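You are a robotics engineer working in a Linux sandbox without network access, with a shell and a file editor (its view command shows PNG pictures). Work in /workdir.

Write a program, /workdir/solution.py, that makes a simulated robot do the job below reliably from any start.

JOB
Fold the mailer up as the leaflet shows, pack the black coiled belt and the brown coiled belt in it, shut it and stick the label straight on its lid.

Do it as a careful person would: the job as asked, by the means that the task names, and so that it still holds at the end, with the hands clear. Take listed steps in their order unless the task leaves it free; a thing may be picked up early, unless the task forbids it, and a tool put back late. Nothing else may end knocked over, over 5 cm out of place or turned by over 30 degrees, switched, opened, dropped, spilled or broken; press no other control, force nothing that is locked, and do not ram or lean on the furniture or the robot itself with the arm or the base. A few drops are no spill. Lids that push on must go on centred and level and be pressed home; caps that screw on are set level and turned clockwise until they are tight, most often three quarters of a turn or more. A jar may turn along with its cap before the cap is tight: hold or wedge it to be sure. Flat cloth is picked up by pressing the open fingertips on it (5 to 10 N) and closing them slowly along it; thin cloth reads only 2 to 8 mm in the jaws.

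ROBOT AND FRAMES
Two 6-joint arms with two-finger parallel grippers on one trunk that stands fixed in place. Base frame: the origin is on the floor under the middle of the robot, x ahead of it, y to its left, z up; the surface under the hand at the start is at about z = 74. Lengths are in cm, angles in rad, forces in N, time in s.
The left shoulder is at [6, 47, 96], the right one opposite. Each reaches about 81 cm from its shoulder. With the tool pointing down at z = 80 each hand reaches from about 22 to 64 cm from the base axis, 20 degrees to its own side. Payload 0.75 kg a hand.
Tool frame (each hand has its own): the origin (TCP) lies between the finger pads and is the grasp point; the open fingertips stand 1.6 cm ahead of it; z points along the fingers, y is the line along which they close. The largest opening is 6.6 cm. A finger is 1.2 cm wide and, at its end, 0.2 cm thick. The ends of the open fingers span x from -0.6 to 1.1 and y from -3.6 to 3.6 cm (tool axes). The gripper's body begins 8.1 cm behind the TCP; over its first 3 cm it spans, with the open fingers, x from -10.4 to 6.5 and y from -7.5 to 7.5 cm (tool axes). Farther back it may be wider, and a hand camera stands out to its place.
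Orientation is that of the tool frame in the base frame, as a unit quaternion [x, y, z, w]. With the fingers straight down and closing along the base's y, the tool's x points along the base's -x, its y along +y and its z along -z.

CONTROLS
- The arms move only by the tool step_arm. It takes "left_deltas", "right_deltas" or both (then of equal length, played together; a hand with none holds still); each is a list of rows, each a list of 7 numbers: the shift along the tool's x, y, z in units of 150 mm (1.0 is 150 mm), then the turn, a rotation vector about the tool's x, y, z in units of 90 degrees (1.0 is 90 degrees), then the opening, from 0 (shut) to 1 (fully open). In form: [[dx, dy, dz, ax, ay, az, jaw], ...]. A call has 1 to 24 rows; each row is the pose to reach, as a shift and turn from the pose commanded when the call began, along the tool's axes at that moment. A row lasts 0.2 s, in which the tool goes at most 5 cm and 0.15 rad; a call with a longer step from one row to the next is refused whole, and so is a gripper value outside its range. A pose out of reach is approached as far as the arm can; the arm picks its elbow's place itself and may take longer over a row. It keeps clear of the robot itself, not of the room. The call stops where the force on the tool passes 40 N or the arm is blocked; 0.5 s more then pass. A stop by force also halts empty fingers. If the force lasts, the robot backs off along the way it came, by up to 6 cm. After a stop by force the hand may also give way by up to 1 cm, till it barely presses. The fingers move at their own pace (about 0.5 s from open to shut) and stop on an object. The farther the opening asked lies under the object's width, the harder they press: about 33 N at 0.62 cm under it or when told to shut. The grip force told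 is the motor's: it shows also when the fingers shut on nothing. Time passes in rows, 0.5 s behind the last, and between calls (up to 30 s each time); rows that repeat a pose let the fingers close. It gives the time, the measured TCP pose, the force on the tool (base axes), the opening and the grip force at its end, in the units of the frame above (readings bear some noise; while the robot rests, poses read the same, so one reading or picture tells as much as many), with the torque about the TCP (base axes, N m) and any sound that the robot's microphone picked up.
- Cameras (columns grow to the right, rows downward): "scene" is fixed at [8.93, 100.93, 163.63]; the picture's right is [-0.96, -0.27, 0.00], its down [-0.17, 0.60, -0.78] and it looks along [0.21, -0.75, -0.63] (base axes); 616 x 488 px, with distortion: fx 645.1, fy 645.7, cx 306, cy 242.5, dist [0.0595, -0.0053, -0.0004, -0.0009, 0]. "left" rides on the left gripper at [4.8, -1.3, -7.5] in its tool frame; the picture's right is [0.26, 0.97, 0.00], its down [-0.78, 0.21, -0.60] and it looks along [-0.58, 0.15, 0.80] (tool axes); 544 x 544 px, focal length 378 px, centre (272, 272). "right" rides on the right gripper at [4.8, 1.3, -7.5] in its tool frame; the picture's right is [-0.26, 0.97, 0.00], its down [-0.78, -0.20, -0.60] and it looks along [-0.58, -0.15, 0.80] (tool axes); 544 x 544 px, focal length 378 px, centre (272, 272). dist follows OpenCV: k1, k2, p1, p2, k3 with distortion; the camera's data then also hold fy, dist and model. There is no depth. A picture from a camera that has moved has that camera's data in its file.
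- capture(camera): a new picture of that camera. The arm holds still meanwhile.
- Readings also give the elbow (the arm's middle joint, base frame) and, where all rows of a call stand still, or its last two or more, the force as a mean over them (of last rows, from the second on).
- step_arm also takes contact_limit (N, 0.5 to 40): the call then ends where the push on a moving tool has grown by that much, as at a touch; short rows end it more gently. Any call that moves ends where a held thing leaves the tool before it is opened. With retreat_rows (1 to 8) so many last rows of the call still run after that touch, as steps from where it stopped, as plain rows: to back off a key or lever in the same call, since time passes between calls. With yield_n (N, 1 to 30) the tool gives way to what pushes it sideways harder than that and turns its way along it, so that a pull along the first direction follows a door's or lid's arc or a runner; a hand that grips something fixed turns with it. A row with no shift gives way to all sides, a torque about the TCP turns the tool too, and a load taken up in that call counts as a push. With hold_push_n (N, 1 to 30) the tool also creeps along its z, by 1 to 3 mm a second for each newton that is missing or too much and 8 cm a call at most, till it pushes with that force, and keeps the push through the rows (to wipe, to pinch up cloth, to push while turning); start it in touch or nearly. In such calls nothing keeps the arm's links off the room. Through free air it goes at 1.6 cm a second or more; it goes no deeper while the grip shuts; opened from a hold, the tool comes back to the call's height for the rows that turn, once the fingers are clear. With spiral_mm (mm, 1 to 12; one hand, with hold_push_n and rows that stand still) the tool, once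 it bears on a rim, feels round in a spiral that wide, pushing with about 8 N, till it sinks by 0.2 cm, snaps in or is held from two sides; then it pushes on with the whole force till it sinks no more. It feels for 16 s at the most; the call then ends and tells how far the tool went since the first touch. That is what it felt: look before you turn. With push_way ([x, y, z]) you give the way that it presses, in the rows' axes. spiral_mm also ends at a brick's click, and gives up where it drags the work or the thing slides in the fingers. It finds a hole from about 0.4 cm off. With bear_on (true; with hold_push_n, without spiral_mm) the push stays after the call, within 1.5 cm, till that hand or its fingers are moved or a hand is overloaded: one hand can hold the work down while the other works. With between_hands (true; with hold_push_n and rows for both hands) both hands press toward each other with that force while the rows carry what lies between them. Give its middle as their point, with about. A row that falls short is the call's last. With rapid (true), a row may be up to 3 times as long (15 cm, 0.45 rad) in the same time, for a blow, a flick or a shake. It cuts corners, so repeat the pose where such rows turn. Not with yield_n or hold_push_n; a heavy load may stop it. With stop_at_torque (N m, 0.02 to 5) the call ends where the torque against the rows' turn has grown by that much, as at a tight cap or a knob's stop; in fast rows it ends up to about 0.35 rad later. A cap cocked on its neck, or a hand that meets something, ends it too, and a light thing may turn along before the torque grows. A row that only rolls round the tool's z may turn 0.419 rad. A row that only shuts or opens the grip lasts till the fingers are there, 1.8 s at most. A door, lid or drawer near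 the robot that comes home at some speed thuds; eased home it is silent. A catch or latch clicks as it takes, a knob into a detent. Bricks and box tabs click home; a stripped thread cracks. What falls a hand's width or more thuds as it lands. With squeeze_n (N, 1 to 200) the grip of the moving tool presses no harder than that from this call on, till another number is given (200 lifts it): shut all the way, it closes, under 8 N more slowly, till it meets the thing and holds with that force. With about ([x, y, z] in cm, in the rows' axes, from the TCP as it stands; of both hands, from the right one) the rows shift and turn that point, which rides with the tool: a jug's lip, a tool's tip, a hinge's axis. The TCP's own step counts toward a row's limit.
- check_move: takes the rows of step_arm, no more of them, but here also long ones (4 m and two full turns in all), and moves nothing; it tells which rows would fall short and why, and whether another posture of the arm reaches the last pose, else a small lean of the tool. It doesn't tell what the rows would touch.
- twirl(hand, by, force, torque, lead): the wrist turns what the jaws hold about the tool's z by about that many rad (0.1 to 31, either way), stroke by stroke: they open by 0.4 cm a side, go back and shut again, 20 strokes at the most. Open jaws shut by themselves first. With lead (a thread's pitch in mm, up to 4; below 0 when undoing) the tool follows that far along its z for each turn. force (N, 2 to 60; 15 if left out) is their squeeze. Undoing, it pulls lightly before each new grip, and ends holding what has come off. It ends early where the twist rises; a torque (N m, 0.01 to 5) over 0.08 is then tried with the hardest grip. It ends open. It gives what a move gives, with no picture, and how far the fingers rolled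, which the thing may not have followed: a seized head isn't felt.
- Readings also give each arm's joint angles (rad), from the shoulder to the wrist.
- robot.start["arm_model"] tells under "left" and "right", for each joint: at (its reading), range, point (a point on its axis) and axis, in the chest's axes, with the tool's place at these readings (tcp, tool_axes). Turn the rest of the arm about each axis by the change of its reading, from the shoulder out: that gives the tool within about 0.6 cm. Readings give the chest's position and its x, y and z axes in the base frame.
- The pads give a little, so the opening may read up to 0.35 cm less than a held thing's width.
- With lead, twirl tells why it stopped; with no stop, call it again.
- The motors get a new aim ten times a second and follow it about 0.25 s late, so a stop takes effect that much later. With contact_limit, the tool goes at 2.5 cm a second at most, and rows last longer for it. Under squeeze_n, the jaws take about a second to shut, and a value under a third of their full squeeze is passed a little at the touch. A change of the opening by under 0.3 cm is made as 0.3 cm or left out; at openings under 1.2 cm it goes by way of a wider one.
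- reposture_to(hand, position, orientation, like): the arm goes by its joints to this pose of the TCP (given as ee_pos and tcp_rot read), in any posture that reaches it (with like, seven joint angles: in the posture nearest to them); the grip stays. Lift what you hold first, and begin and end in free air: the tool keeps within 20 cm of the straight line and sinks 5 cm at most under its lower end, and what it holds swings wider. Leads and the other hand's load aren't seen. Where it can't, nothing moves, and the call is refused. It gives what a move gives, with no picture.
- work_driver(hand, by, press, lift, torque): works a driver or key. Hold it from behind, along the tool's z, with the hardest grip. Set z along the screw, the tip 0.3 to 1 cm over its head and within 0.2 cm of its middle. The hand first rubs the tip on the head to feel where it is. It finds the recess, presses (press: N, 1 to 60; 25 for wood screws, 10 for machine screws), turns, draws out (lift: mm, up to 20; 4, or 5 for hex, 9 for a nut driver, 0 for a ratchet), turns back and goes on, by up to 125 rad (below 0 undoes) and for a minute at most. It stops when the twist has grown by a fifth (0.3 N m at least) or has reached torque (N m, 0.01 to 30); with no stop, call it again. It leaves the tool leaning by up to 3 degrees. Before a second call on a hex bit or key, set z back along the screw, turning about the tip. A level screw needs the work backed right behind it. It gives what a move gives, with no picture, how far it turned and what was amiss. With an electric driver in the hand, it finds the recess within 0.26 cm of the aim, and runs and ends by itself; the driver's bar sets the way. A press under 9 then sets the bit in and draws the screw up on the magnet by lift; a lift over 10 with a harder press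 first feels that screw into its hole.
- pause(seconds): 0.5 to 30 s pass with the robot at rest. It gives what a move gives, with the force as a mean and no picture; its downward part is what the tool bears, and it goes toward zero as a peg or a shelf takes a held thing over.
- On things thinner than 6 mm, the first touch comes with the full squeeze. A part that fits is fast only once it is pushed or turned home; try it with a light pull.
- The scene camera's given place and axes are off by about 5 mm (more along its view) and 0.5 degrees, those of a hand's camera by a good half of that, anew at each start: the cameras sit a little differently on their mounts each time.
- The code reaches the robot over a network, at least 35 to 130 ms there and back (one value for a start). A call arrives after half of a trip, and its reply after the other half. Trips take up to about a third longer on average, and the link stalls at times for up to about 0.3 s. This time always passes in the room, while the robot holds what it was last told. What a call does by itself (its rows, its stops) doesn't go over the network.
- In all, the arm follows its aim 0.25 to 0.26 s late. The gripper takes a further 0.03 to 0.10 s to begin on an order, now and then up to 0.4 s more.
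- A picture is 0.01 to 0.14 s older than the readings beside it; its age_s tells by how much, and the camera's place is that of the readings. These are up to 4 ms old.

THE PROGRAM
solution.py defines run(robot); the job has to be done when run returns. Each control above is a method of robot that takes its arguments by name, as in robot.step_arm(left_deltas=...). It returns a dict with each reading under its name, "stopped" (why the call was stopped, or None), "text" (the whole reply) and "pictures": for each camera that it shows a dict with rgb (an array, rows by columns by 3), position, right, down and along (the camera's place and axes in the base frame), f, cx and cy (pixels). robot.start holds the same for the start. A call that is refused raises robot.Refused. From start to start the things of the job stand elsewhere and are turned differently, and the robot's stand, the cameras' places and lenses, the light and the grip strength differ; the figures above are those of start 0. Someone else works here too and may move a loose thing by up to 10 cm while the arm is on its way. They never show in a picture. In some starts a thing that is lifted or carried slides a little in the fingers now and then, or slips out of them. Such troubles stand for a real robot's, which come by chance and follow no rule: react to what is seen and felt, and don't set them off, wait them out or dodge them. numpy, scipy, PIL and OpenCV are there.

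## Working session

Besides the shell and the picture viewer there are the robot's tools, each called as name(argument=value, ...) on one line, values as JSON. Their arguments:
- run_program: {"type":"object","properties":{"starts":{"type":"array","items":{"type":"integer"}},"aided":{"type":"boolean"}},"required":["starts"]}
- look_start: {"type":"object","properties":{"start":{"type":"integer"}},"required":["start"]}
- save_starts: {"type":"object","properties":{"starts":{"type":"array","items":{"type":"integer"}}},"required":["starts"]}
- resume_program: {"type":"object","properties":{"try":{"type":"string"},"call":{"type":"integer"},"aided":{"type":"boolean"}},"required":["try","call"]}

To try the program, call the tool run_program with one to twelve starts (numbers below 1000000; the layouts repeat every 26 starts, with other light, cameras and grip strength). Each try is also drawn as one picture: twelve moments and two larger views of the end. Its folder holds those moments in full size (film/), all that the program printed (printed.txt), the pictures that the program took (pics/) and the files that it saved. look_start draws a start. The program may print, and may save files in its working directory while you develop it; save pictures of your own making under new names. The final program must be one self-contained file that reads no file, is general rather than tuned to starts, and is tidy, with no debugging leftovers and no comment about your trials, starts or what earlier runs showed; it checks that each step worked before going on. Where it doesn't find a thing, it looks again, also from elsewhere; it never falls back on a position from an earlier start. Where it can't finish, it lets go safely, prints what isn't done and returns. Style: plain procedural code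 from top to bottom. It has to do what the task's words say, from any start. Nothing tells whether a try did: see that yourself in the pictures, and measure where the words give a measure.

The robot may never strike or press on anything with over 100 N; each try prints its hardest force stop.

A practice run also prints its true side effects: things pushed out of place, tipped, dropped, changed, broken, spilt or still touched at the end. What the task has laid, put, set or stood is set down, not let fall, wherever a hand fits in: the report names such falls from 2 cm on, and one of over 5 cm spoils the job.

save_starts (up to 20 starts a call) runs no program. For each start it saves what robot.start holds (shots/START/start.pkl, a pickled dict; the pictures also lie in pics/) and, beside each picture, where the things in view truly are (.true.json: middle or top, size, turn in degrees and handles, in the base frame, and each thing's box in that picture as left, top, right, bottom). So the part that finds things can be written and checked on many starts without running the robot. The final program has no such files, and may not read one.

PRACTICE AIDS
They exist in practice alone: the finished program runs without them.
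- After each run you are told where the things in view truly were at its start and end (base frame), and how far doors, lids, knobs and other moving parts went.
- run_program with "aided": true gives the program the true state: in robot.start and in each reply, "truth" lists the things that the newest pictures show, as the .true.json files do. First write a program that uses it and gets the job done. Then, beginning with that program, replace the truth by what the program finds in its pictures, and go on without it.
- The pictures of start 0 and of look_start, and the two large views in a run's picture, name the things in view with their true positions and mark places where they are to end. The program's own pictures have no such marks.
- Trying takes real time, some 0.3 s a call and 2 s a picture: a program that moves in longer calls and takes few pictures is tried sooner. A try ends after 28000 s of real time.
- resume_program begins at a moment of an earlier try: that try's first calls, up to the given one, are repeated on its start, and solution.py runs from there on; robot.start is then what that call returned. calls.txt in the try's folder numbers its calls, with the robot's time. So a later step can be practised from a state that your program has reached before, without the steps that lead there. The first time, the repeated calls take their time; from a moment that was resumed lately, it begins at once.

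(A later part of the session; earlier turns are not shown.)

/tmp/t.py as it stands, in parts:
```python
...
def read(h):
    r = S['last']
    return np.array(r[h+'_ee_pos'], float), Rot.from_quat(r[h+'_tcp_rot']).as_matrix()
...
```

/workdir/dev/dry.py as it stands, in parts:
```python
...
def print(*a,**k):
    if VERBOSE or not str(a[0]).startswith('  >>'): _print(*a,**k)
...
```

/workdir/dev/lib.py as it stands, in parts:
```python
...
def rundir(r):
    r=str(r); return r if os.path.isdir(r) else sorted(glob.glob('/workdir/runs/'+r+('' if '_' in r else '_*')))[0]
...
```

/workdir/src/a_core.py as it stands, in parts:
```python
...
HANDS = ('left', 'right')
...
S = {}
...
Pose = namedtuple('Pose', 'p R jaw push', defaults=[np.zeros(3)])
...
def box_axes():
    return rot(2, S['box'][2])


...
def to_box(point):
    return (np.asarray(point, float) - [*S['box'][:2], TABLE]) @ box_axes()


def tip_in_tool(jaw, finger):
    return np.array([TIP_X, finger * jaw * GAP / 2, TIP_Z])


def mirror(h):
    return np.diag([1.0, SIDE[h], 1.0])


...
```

run_program(starts=[2], aided=true)

```text
start 2: the program ran to its end; ended at 894 s after 408 calls; force stops 8, the hardest at 46 N; side effects: none; picture: runs/073_start2/film.png
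truly, at the start (base frame, cm): mailer middle [25.0, 2.1, 74.1], turned -92.0 degrees; coiled belt middle [50.4, 24.0, 74.9], turned 82.0 degrees; mailer inside top [25.4, 2.1, 74.3], turned -92.0 degrees; coiled belt middle [40.7, 21.7, 74.9], turned 128.0 degrees; label middle [32.5, -27.9, 81.5], turned -67.0 degrees; mailer right back ear middle [32.6, -8.9, 74.1], turned to 0.0 degrees (shut 90.0, open 0.0); mailer right lid wing middle [40.7, -8.2, 74.1], turned to 0.0 degrees (shut 90.0, open 0.0); mailer back wall middle [33.1, 1.9, 74.1], turned to -0.0 degrees (shut 90.0, open 0.0); mailer right outer wall middle [24.6, -9.7, 74.1], turned to -0.0 degrees (shut 90.0, open 0.0); mailer left back ear middle [33.3, 12.6, 74.1], turned to 0.0 degrees (shut 90.0, open 0.0); mailer left lid wing middle [41.4, 11.4, 74.1], turned to 0.0 degrees (shut 90.0, open 0.0); mailer right wall top middle [24.5, -13.0, 74.1], turned to -0.0 degrees (shut 90.0, open 0.0); mailer lid middle [41.0, 1.6, 74.1], turned to -0.0 degrees (shut 90.0, open 0.0); mailer right inner wall middle [24.4, -16.2, 74.1], turned to -0.0 degrees (shut 90.0, open 0.0); label feeder middle [36.4, -26.2, 77.7], turned -67.0 degrees; mailer left inner wall middle [25.6, 20.4, 74.1], turned to -0.0 degrees (shut 90.0, open 0.0)
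truly, at the end (base frame, cm): mailer middle [37.3, 3.7, 74.1], turned -90.0 degrees; coiled belt middle [59.1, 39.7, 74.9], turned 81.0 degrees; mailer inside top [37.7, 3.7, 74.3], turned -90.0 degrees; coiled belt middle [49.0, 35.6, 74.9], turned 129.0 degrees; label middle [32.5, -27.9, 81.5], turned -67.0 degrees; mailer left lid wing middle [44.0, 13.6, 84.9], turned to 1.5 degrees (shut 90.0, open 0.0); mailer left inner wall middle [37.3, 22.0, 74.2], turned to 0.9 degrees (shut 90.0, open 0.0); mailer left back ear middle [40.7, 12.3, 77.3], turned to 87.6 degrees (shut 90.0, open 0.0); mailer left wall top middle [37.3, 18.8, 74.2], turned to 0.8 degrees (shut 90.0, open 0.0); coiled belt middle [38.4, 35.8, 74.9], turned -130.0 degrees; mailer left outer wall middle [37.3, 15.5, 74.2], turned to 0.0 degrees (shut 90.0, open 0.0); mailer tuck flap middle [45.2, 3.8, 92.4], turned to -0.0 degrees (shut 90.0, open 0.0); mailer left front ear middle [34.4, 12.4, 76.9], turned to 85.5 degrees (shut 90.0, open 0.0); mailer lid middle [44.1, 3.8, 84.9], turned to 0.9 degrees (shut 90.0, open 0.0); mailer back wall middle [42.9, 3.8, 77.1], turned to 81.0 degrees (shut 90.0, open 0.0); label feeder middle [36.4, -26.2, 77.7], turned -67.0 degrees
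truly, parts that move: mailer right back ear turns from 90 (shut) to 0 (open) degrees: 0 at the start, -1.2 to 0.2 on the way, -1.1 at the end; mailer right lid wing turns from 90 (shut) to 0 (open) degrees: 0 at the start, 0 to 0.1 on the way, 0.1 at the end; mailer back wall turns from 90 (shut) to 0 (open) degrees: -0 at the start, -0 to 141.6 on the way, 81 at the end; mailer right outer wall turns from 90 (shut) to 0 (open) degrees: -0 at the start, -0 to 0.2 on the way, 0 at the end; mailer left back ear turns from 90 (shut) to 0 (open) degrees: 0 at the start, -56.8 to 148.4 on the way, 87.6 at the end; mailer left lid wing turns from 90 (shut) to 0 (open) degrees: 0 at the start, -1.3 to 5.4 on the way, 1.5 at the end; mailer right wall top turns from 90 (shut) to 0 (open) degrees: -0 at the start, -0 to 0.3 on the way, 0.1 at the end; mailer lid turns from 90 (shut) to 0 (open) degrees: -0 at the start, -0.5 to 5.8 on the way, 0.9 at the end
-0.3] 
fold_mailer/overfold_back_wall t=610 #272 moved [-0.9  0.6 -9.1] | lbe=-5 
fold_mailer/build_side t=624 #280 moved [0.1 0.1 0. ] |  
  >> build_side fold_ears [44.2  4.9 -9.3] [0.   0.   0.   0.   0.06 0.35]
fold_mailer/build_side t=633 #285 moved [-2.5  1.4  1. ] |  
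  ** fold_ears/fold_ear t=657 stopped in row 2 (right hand) : the force on the tool passed its limit at 40 N (the readings are from 
Trying to lock the left wall: stopped in row 2 (right hand): the force on the tool passed its limit at 40 N (the readings are from after the stop); the commanded pose is now the measured one
fold_mailer/back_off t=679 #303 moved [ 0.8 -0.5  1. ] | front=87 back=69 lfe=-22 
fold_mailer/build_side t=694 #311 moved [ 0.  -0.1  0. ] |  
  >> build_side fold_ears [47.5  4.7 -7.3] 
fold_mailer/build_side t=703 #316 moved [-3.2  2.1  2. ] |  
fold_mailer/build_side t=731 #326 moved [0.1 0.1 0. ] | front=77 
fold_mailer/build_side t=749 #335 moved [ 0.2 -0.1 -1. ] | front=91 
  >> build_side right_back_wall [40.6  6.8 -6.3] 
fold_mailer/build_side t=758 #340 moved [ 3.3 -2.5 -2. ] |  
fold_mailer/build_side t=776 #349 moved [-0.1  0.   0. ] | back=76 
Trying to lock the left wall: right back wall did not work
fold_mailer/back_off t=796 #358 moved [0. 0. 0.] |  
fold_mailer/build_side t=811 #366 moved [0. 0. 0.] |  
  >> build_side right_back_wall [34.8  4.3 -8.3] [0.   0.   0.   0.   0.   0.43]
fold_mailer/build_side t=821 #371 moved [ 2.7 -1.4  7. ] |  
fold_mailer/build_side t=838 #380 moved [-0.3  0.   1. ] |  
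  >> build_side lift_side_wall [46.2  3.9 -0.3] 
  ** fold_mailer/build_side t=840 stopped in row 4 (right hand) : the force on the tool passed its limit at 40 N (the readings are from 
Trying to lock the left wall: stopped in row 4 (right hand): the force on the tool passed its limit at 40 N (the readings are from after the stop); the commanded pose is now the measured one
fold_mailer/back_off t=858 #390 moved [-9.  -0.5  1. ] |  
fold_mailer/build_side t=873 #398 moved [0.  0.1 0. ] |  
  >> build_side lift_side_wall [43.2  5.5  0.7] 
  ** fold_mailer/build_side t=875 stopped in row 5 (right hand) : the force on the tool passed its limit at 40 N (the readings are from 
Trying to lock the left wall: stopped in row 5 (right hand): the force on the tool passed its limit at 40 N (the readings are from after the stop); the commanded pose is now the measured one
fold_mailer/back_off t=894 #408 moved [-5.7 -1.7  0. ] |  
TROUBLE could not lock the left wall
```

```bash
cd /workdir; cut -c1-170 runs/073_start2/printed.txt | head -50
```

```text
    calibrate/calibrate calibrated 0.66
  >> raise_back_wall pick_up_back_wall [27.2  8.2 -1.3] 
  ** fold_mailer/raise_back_wall t=140 stopped in row 12 (right hand) : the force on the tool passed its limit at 40 N (the readings are from 
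Trying to raise the back wall: stopped in row 12 (right hand): the force on the tool passed its limit at 40 N (the readings are from after the stop); the commanded pose i
fold_mailer/back_off t=154 #84 moved [-0.3 -2.2  0. ] |  
  >> raise_back_wall pick_up_back_wall [26.9  9.  -1.3] 
  ** fold_mailer/raise_back_wall t=164 stopped in row 7 (right hand) : the force on the tool passed its limit at 40 N (the readings are from 
Trying to raise the back wall: stopped in row 7 (right hand): the force on the tool passed its limit at 40 N (the readings are from after the stop); the commanded pose is
fold_mailer/back_off t=180 #98 moved [ 0.5 -1.8  0. ] |  
  >> raise_back_wall pick_up_back_wall [26.4  9.2 -1.3] 
fold_mailer/raise_back_wall t=208 #109 moved [ 1.2 -1.1  0. ] |  
  ** pick_up_back_wall/pry t=215 stopped in row 6 (right hand) : the force on the tool passed its limit at 43 N (the readings are from 
Trying to raise the back wall: stopped in row 6 (right hand): the force on the tool passed its limit at 43 N (the readings are from after the stop); the commanded pose is
fold_mailer/back_off t=234 #123 moved [-0.4  0.4  0. ] |  
fold_mailer/raise_back_wall t=260 #133 moved [0. 0. 0.] |  
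    pick_up_back_wall/pry pry -0.21 45.0 0.1
  >> raise_back_wall crease_back_wall [45.2  1.5  2.7] 
fold_mailer/raise_back_wall t=335 #162 moved [ -1.6   1.2 -15. ] | back=53 lbe=33 
  >> stand_front_wall pry_front_wall [ 44.6   4.7 -12.3] 
  ** fold_mailer/stand_front_wall t=345 stopped in row 8 (right hand) : the force on the tool passed its limit at 40 N (the readings are from 
Trying to stand the front wall up: stopped in row 8 (right hand): the force on the tool passed its limit at 40 N (the readings are from after the stop); the commanded pos
fold_mailer/back_off t=364 #176 moved [ 0.  -0.8  0. ] |  
    pry_front_wall/pry pry -1.08 11.0 -1.68
fold_mailer/stand_front_wall t=394 #191 moved [  3.2  -1.1 -11. ] | front=6 
Trying to stand the front wall up: pry front wall did not work
fold_mailer/back_off t=414 #200 moved [-0.1  0.3  0. ] |  
  >> stand_front_wall pry_front_wall [ 41.7  11.1 -23.3] [0.   0.   0.   0.14 0.35 0.47]
  ** fold_mailer/stand_front_wall t=424 stopped in row 6 (right hand) : the force on the tool passed its limit at 46 N (the readings are from 
Trying to stand the front wall up: stopped in row 6 (right hand): the force on the tool passed its limit at 46 N (the readings are from after the stop); the commanded pos
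fold_mailer/back_off t=445 #214 moved [ 5.9 -7.9 -1. ] |  
  >> stand_front_wall pry_front_wall [ 40.6   9.2 -24.3] [0.   0.   0.   0.01 0.18 1.21]
fold_mailer/stand_front_wall t=464 #223 moved [ 4.4 -3.5 -4. ] |  
    pry_front_wall/pry pry -1.09 11.0 -1.76
fold_mailer/stand_front_wall t=491 #235 moved [ 1.5 -0.4 -8. ] | front=21 
  >> stand_front_wall overfold_front_wall [ 36.5  -0.7 -36.3] [0.   0.09 0.   4.42 0.   1.99]
fold_mailer/stand_front_wall t=505 #240 moved [-0.6  1.2  2. ] |  
fold_mailer/stand_front_wall t=549 #255 moved [ 0.1 -0.3 -2. ] | front=91 lfe=-29 rfe=-29 
  >> overfold_back_wall overfold [45.   4.2  7.8] 
  >> overfold_back_wall leave [42.   5.2 -0.3] 
fold_mailer/overfold_back_wall t=610 #272 moved [-0.9  0.6 -9.1] | lbe=-5 
fold_mailer/build_side t=624 #280 moved [0.1 0.1 0. ] |  
  >> build_side fold_ears [44.2  4.9 -9.3] [0.   0.   0.   0.   0.06 0.35]
fold_mailer/build_side t=633 #285 moved [-2.5  1.4  1. ] |  
  ** fold_ears/fold_ear t=657 stopped in row 2 (right hand) : the force on the tool passed its limit at 40 N (the readings are from 
Trying to lock the left wall: stopped in row 2 (right hand): the force on the tool passed its limit at 40 N (the readings are from after the stop); the commanded pose is 
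fold_mailer/back_off t=679 #303 moved [ 0.8 -0.5  1. ] | front=87 back=69 lfe=-22 
fold_mailer/build_side t=694 #311 moved [ 0.  -0.1  0. ] |  
  >> build_side fold_ears [47.5  4.7 -7.3] 
fold_mailer/build_side t=703 #316 moved [-3.2  2.1  2. ] |  
fold_mailer/build_side t=731 #326 moved [0.1 0.1 0. ] | front=77 
```

View /workdir/runs/073_start2/film.png

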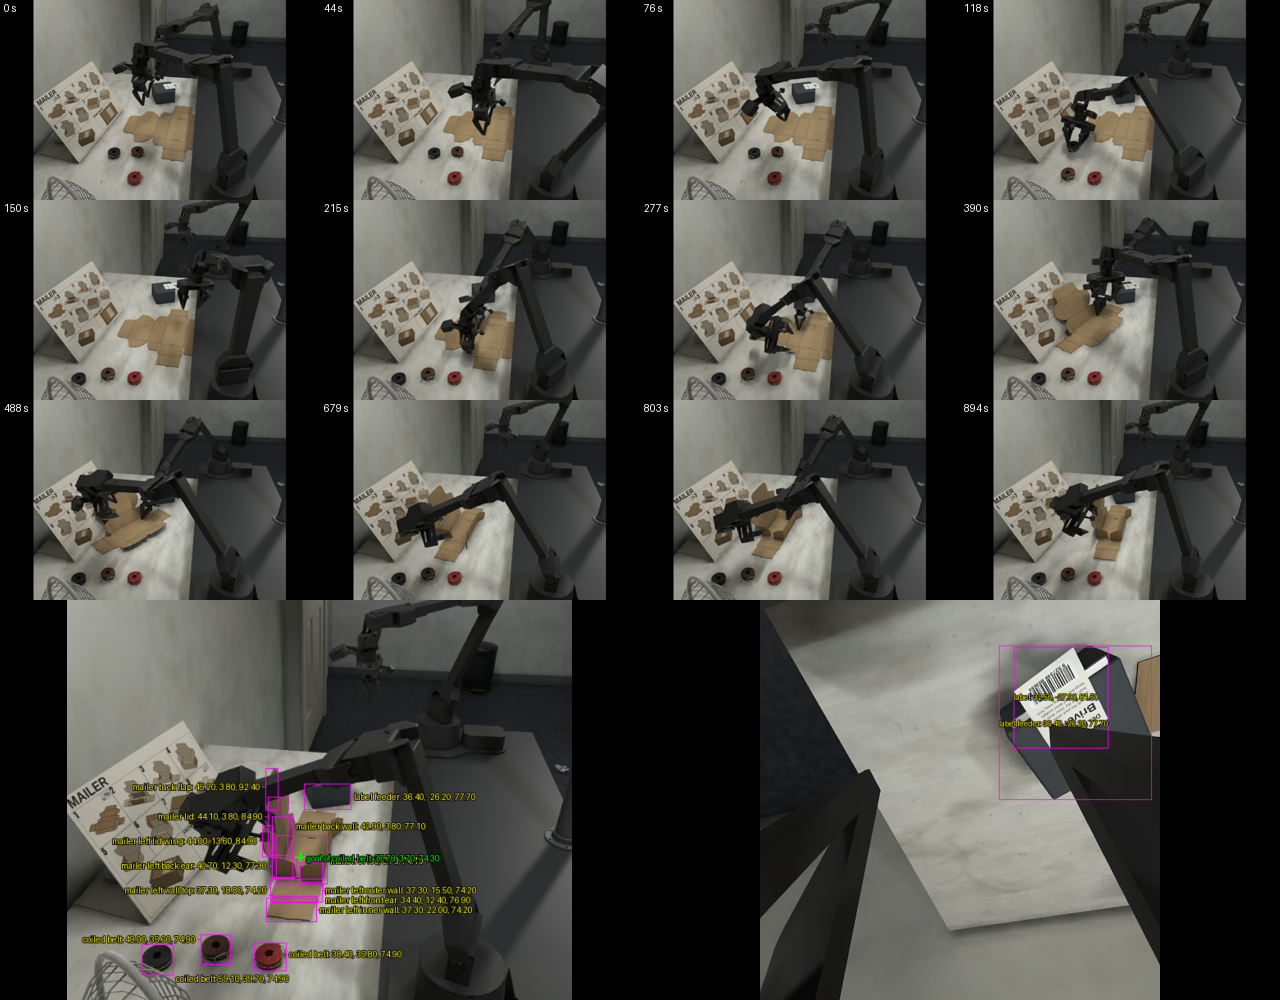

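```bash
cd /workdir; cat > dev/mv.py <<'E'
"""python3 dev/mv.py RUN CALL0 CALL1 [hand]: the logged moves"""
exec(open('/workdir/dev/lib.py').read())
M=pickle.load(open(rundir(sys.argv[1])+'/moves.pkl','rb')); a,b=int(sys.argv[2]),int(sys.argv[3]); np.set_printoptions(precision=1)
for m in M:
    for h in sys.argv[4:] or HANDS:
        e=m[h]
        if a<=e['call']<=b and (e['moved'] or sys.argv[4:]):
            S['box']=e['box']; g=Pose(*e['goal']); p,R=e['true']; B=mirror(h)@box_axes().T
            tp=lambda p,R,j: mirror(h)@to_box(p+R@tip_in_tool(j,0))
            print('#%d'%e['call'],h[0],e['tag'].split('/')[-1][:14],'goal',tp(g.p,g.R,g.jaw),'off',tp(p,R,g.jaw)-tp(g.p,g.R,g.jaw),'push',(B@g.push).round(),'F',(B@np.array(e['F'])).round(),'gap %.1f'%e['gap'],'STOP' if e['stopped'] else '')
E
python3 dev/mv.py 073 72 78 right;python3 dev/mv.py 073 99 106 right; python3 dev/mv.py 073 214 222 right; python3 dev/mv.py 073 273 298 right; grep -n "slide\|drag" dev/e*.py | head
```

```text
#72 r touch_down goal [7.6 3.  1.7] off [ 0.1 -0.2  0.5] push [0. 0. 0.] F [-1.  1.  2.] gap 0.0 
#73 r touch_down goal [7.6 3.  0.1] off [ 0.  -0.1  0.4] push [0. 0. 0.] F [-2.  4.  3.] gap 0.0 
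#74 r hold goal [7.6 3.  0.5] off [-0.   0.  -0.2] push [  0.   0. -28.] F [ 3. -5. 22.] gap 0.0 
#75 r raise_back_wal goal [7.1 5.  0.3] off [0. 0. 0.] push [0. 0. 0.] F [ 4. -6.  1.] gap 0.0 STOP
#76 r back_off goal [7.1 5.  0.3] off [-0.  0. -0.] push [0. 0. 0.] F [ 4. -6.  1.] gap 0.0 
#77 r travel goal [7.1 5.  0.3] off [-0.   0.1  0. ] push [0. 0. 0.] F [ 3. -6. -0.] gap 0.0 
#78 r lift_off goal [7.1 5.  3.3] off [-0.   0.4 -0.1] push [0. 0. 0.] F [ 4. -6. -5.] gap 0.0 
#99 r travel goal [7.6 3.  3.5] off [-0.1  0.2  0.1] push [0. 0. 0.] F [-4.  5.  2.] gap 0.0 
#100 r touch_down goal [7.6 3.  1.7] off [-0.1  0.3  0.1] push [0. 0. 0.] F [-4.  4.  3.] gap 0.0 
#101 r touch_down goal [7.6 3.  0.1] off [-0.   0.2  0.2] push [0. 0. 0.] F [-3.  4.  2.] gap 0.0 
#102 r hold goal [7.6 3.  0.3] off [-0.   0.3 -0.1] push [  0.   0. -28.] F [ 3. -5. 25.] gap 0.0 
#103 r raise_back_wal goal [7.6 3.  0.3] off [ 1.1  1.5 -0.1] push [  0.   0. -28.] F [-5. 18. 33.] gap 0.0 
#104 r travel goal [7.6 3.  0.3] off [ 1.2  1.5 -0.2] push [  0.   0. -28.] F [-4. 16. 34.] gap 0.0 
#105 r travel goal [7.6 3.  0.3] off [ 1.2  1.4 -0.2] push [  0.   0. -28.] F [-5. 13. 34.] gap 0.0 
#215 r travel goal [3.5 7.  3.6] off [-0.2  0.4 -0.2] push [0. 0. 0.] F [-2.  3.  2.] gap 0.0 
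#216 r touch_down goal [3.5 7.  1.8] off [ 0.  -0.1  0.2] push [0. 0. 0.] F [-2.  5.  3.] gap 0.0 
#217 r touch_down goal [3.5 7.  0.3] off [ 0.1 -0.1  0.2] push [0. 0. 0.] F [-2.  4.  3.] gap 0.0 
#218 r hold goal [3.5 7.  0.5] off [ 0.1 -0.1 -0.1] push [  0.   0. -28.] F [ 5. -9. 24.] gap 0.0 
#219 r stand_front_wa goal [3.5 7.  0.5] off [ 5.4  1.7 -0.1] push [  0.   0. -28.] F [10.  7. 24.] gap 0.0 
#220 r travel goal [3.5 7.  0.5] off [ 5.   1.6 -0.1] push [  0.   0. -28.] F [ 9.  4. 22.] gap 0.0 
#222 r travel goal [3.5 7.  0.5] off [ 4.9  1.6 -0. ] push [  0.   0. -28.] F [10.  4. 22.] gap 0.0 
#273 r travel goal [-0.8  7.   3.5] off [0.1 0.3 0.2] push [0. 0. 0.] F [-1.  3.  4.] gap 0.0 
#274 r touch_down goal [-0.8  7.   1.7] off [0.1 0.1 0.1] push [0. 0. 0.] F [-1.  4.  3.] gap 0.0 
#275 r touch_down goal [-0.8  7.   0.1] off [ 0.2 -0.   0.2] push [0. 0. 0.] F [-2.  4.  5.] gap 0.0 
#276 r hold goal [-0.8  7.   0.3] off [ 0.2  0.  -0.1] push [  0.   0. -28.] F [ 1. -2. 26.] gap 0.0 
#277 r travel goal [-0.8  7.   0.3] off [ 0.2  0.  -0.1] push [  0.   0. -28.] F [ 1. -3. 28.] gap 0.0 
#279 r travel goal [-0.8  7.   0.3] off [ 0.2  0.  -0.1] push [  0.   0. -28.] F [ 1. -3. 28.] gap 0.0 
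#281 r build_side goal [-0.9  7.1  0.3] off [-2.4 -0.9 -0.1] push [  0.   0. -28.] F [-13.  11.  32.] gap 0.0 
#282 r travel goal [-0.9  7.1  0.3] off [-2.4 -0.9 -0.1] push [  0.   0. -28.] F [-13.  12.  34.] gap 0.0 
#284 r travel goal [-0.9  7.1  0.3] off [-2.3 -1.  -0.1] push [  0.   0. -28.] F [-14.  12.  35.] gap 0.0 
#286 r travel goal [1.7 8.1 0.3] off [-2.3 -1.  -0.1] push [  0.   0. -28.] F [-13.  10.  35.] gap 0.0 
#287 r fold_ear goal [1.7 8.1 0.3] off [-2.3 -1.  -0.1] push [  0.   0. -28.] F [-13.   9.  35.] gap 0.0 
#288 r fold_ear goal [1.7 8.1 0.3] off [-2.3 -1.  -0.1] push [  0.   0. -28.] F [-13.  10.  34.] gap 0.0 
#290 r fold_ear goal [1.7 8.1 0.3] off [-2.2 -1.1 -0.1] push [  0.   0. -28.] F [-11.   9.  34.] gap 0.0 
#291 r let_go goal [1.7 8.1 0.3] off [-2.2 -1.1 -0.1] push [  0.   0. -28.] F [-11.   9.  33.] gap 0.0 
#292 r travel goal [1.7 8.1 0.3] off [-2.2 -1.1 -0.1] push [  0.   0. -28.] F [-11.   7.  33.] gap 0.0 
#293 r fold_ear goal [-0.3  7.2  0.3] off [0. 0. 0.] push [0. 0. 0.] F [-1.  3.  5.] gap 0.0 STOP
#294 r fold_ear goal [1.7 8.1 0.3] off [-1.9 -0.9 -0.1] push [  0.   0. -28.] F [-1. -6. 27.] gap 0.0 
#295 r back_off goal [1.7 8.1 0.3] off [-1.9 -0.9 -0.1] push [  0.   0. -28.] F [-3. -6. 26.] gap 0.0 
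#296 r travel goal [1.7 8.1 0.3] off [-1.9 -0.9 -0.1] push [  0.   0. -28.] F [-4. -3. 26.] gap 0.0 
#297 r lift_off goal [1.7 8.1 3.3] off [-0.1  0.1 -0. ] push [0. 0. 0.] F [ 4. -6. -5.] gap 0.0 
#298 r back_off goal [ 1.2 10.1  5.5] off [-0.1  0.1 -0.1] push [0. 0. 0.] F [ 3. -5. -5.] gap 0.0 
dev/e13.py:7:    travel(h,park_pose(h)); slide('right',np.array([40,9,0.])); lift_off('right'); angles('slid',('scene','right'),take=True); S['tag']='pinch'
dev/e14.py:4:    S['tag']='slide'; move(right=at(h,[-3,24,14],leaning(-10,30,35)))
dev/e14.py:5:    slide('left',np.array([39,7,0.0])); angles('slid',('scene',),take=True)
dev/e15.py:4:    S['tag']='slide'; move(right=at(h,[-3,24,14],leaning(-10,30,35)))
dev/e15.py:6:    slide('left',np.array([39,8,0.0])); angles('slid',('scene',),take=True)
dev/e16.py:6:    S['tag']='swap'; move(right=at(h,[-6,24,16],leaning(-10,30,35))); slide('left',np.array([37,7,0.0])); angles('slid',('scene',),take=True); let_go('left',0.5,7); travel('left',at('left',[-4,24,16],leaning(0,30,35))); grip_side_wall('right')
dev/e7.py:8:    slide('right',np.array([34,1,0.05])); lift_off('right'); angles('front',('scene','right'),take=True); save_state('s1')
```

```bash
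cd /workdir; cat dev/e13.py dev/e7.py | cut -c1-260; python3 dev/mv.py 073 176 188;  python3 dev/mv.py 073 223 232
```

```text
def run(robot):
    begin(robot)
    load_state('/workdir/runs/046_start20/s4.pkl'); h='left'
    S['tag']='nudge'
    lift_off(h,6)
    push_front_wall(h,96); angles('nudged',('scene','left'),take=True)
    travel(h,park_pose(h)); slide('right',np.array([40,9,0.])); lift_off('right'); angles('slid',('scene','right'),take=True); S['tag']='pinch'
    hold_back_wall('right'); angles('pinched',('scene','left')); save_state('s1')
    S['tag']='roll'
    roll_side_wall('left'); angles('side',('scene','left'),take=True)
    let_go('right',0.6,9); angles('released',('scene','left','right'),take=True); wait(20); angles('later',('scene','left','right'),take=True); save_state('s2')
    dump()
def run(robot):
    begin(robot)
    load_state('/workdir/runs/042_start20/s0.pkl'); h='left'; R=leaning(-15,10)
    f=lambda fold,k=1: at(h,spot(h,'front',[-9.7,2.2,-0.4],fold),R,0,0,k*fold['front']/25*axes(h,'front',fold)[:,2])
    S['tag']='front'
    bend(h,'front',[{'front':75},{'front':130}],f,step=0.8); angles('top',('left',)); wait(10)
    bend(h,'front',[{'front':90},{'front':55}],lambda fo:f(fo,0)); S['fold']['front']=78; lift_off(h); travel(h,park_pose(h)); 
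    slide('right',np.array([34,1,0.05])); lift_off('right'); angles('front',('scene','right'),take=True); save_state('s1')
    raise_back_wall('left'); S['fold']['back']=56; angles('back',('scene','left'),take=True); save_state('s2')
    S['tag']='ears'
    hold('right',0,5,leaning(0,22,140))
    fold_ear('left','front'); fold_ear('left','back'); angles('ears',('scene','left'),take=True); lift_off('right'); save_state('s3')
    S['tag']='side'
    hold('right',-1.5,5,leaning(8,28,125),force=28)
    roll_side_wall('left'); angles('side',('scene','left'),take=True); save_state('s4')
    dump()
#177 r travel goal [3.5 7.  3.6] off [-0.1  0.2 -0. ] push [0. 0. 0.] F [-1.  0.  2.] gap 0.0 
#178 r touch_down goal [3.5 7.  1.8] off [0.  0.  0.1] push [0. 0. 0.] F [-4.  3.  3.] gap 0.0 
#179 r touch_down goal [3.5 7.  0.3] off [ 0.1 -0.   0.2] push [0. 0. 0.] F [-3.  5.  4.] gap 0.0 
#180 r hold goal [3.5 7.  0.5] off [ 0.1 -0.  -0.1] push [  0.   0. -28.] F [ 4. -6. 26.] gap 0.0 
#181 l travel goal [-9.3 -1.8  3.8] off [ 0.1  0.  -0.1] push [0. 0. 0.] F [ 1. -1.  2.] gap 4.6 
#182 l travel goal [-9.5 -2.6  3.4] off [ 0.1  0.2 -0.2] push [0. 0. 0.] F [-1.  2.  1.] gap 4.6 
#183 l touch_down goal [-9.5 -2.6  1.6] off [0.1 0.2 0.2] push [0. 0. 0.] F [ 0. -0.  2.] gap 4.6 
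#184 l touch_down goal [-9.5 -2.6  0.1] off [0.1 0.2 0.1] push [0. 0. 0.] F [-2.  2.  6.] gap 4.6 
#185 l pry goal [-8.6 -2.6  0.2] off [1.  1.1 0.1] push [ 17.  -0. -10.] F [-14.   7.   1.] gap 4.8 
#186 l pry goal [-7.5 -2.6  1. ] off [2.  1.5 0.9] push [17. -0. -0.] F [-16.   8.   1.] gap 4.8 
#187 l pry goal [-9.7 -2.6  4.9] off [ 0.2  0.2 -0.1] push [0. 0. 0.] F [ 6. -6. -4.] gap 4.6 
#188 l travel goal [-7.7  8.6 22. ] off [-0.   0.3  0. ] push [0. 0. 0.] F [ 1. -1. -3.] gap 6.6 
#224 l travel goal [-10.2   7.4  11.7] off [-0.1 -0.  -0.1] push [0. 0. 0.] F [ 7. -1. -2.] gap 4.8 
#225 l travel goal [-9.5 -2.6  3.4] off [ 0.1  0.3 -0. ] push [0. 0. 0.] F [-6.  3.  2.] gap 4.8 
#226 l touch_down goal [-9.5 -2.6  1.6] off [0.2 0.3 0.1] push [0. 0. 0.] F [ 2. -0.  2.] gap 4.8 
#227 l touch_down goal [-9.5 -2.6  0.1] off [0.  0.3 0.2] push [0. 0. 0.] F [-5.  2.  9.] gap 4.8 
#228 l pry goal [-8.6 -2.6  0.2] off [1.  1.7 0.2] push [ 21.   0. -10.] F [-21.   7.   2.] gap 4.9 
#229 l pry goal [-7.4 -2.6  1.1] off [2.3 1.3 1.3] push [21. -0. -1.] F [-6.  1. -2.] gap 4.7 
#230 l pry goal [-9.7 -2.6  5. ] off [ 0.2  0.3 -0.2] push [0. 0. 0.] F [ 6. -4. -4.] gap 4.6 
#231 l travel goal [-7.1  8.9 22.3] off [-0.2  0.  -0.1] push [0. 0. 0.] F [ 1. -0. -4.] gap 6.5 
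```

```bash
cd /workdir; ls -ld --time-style=full-iso runs/07*/ | awk '{print $7,$9}'; for d in runs/071* runs/072*; do ls -l --time-style=full-iso $d/printed.txt $d/solution.py $d/log.pkl 2>/dev/null | awk '{print $7,$9}'; done | head -20; ls runs/073_start2; head -5 runs/073_start2/calls.txt | cut -c1-200; du -sh runs; df -h /workdir | tail -1
```

```text
20:55:53.826728900 runs/070_start0/
20:55:29.346729999 runs/070_start12/
20:55:54.566728867 runs/070_start14/
20:55:42.834729393 runs/070_start2/
20:55:43.174729378 runs/070_start21/
20:55:28.522730036 runs/070_start22/
20:55:28.962730016 runs/070_start25/
20:55:42.402729413 runs/070_start5/
20:55:40.082729517 runs/070_start6/
20:55:27.090730100 runs/070_start8/
21:05:12.378703816 runs/071_start0/
21:06:52.530699318 runs/072_start12/
21:06:48.074699518 runs/072_start14/
21:06:48.030699520 runs/072_start2/
21:06:58.814699036 runs/072_start21/
21:06:52.766699308 runs/072_start25/
21:06:56.922699121 runs/072_start8/
22:15:20.950514814 runs/073_start2/
21:05:07.642704029 runs/071_start0/log.pkl
21:04:56.074704548 runs/071_start0/printed.txt
21:04:10.204280711 runs/071_start0/solution.py
21:06:46.122699606 runs/072_start12/log.pkl
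21:06:28.394700402 runs/072_start12/printed.txt
21:05:32.672955203 runs/072_start12/solution.py
21:06:41.886699796 runs/072_start14/log.pkl
21:06:25.554700530 runs/072_start14/printed.txt
21:05:32.388919819 runs/072_start14/solution.py
21:06:41.782699801 runs/072_start2/log.pkl
21:06:25.082700551 runs/072_start2/printed.txt
21:05:32.286499066 runs/072_start2/solution.py
21:06:53.534699273 runs/072_start21/log.pkl
21:06:36.650700031 runs/072_start21/printed.txt
21:05:43.897547129 runs/072_start21/solution.py
21:06:46.066699608 runs/072_start25/log.pkl
21:06:27.598700438 runs/072_start25/printed.txt
21:05:32.858372726 runs/072_start25/solution.py
21:06:51.350699371 runs/072_start8/log.pkl
21:06:34.218700140 runs/072_start8/printed.txt
calls.txt
film
film.png
log.pkl
moves.pkl
pics
printed.txt
s109.pkl
s123.pkl
s133.pkl
s162.pkl
s176.pkl
s191.pkl
s200.pkl
s214.pkl
s223.pkl
s235.pkl
s240.pkl
s255.pkl
s272.pkl
s280.pkl
s285.pkl
s303.pkl
s311.pkl
s316.pkl
s326.pkl
s335.pkl
s340.pkl
s349.pkl
s358.pkl
s366.pkl
s371.pkl
s380.pkl
s390.pkl
s398.pkl
s408.pkl
s84.pkl
s98.pkl
solution.py
1 3.1 s step_arm
2 8.1 s step_arm
3 8.1 s capture
4 10.0 s step_arm
5 10.1 s capture
1.8G	runs
/dev/vda        252G  3.4G   78G   5% /
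```

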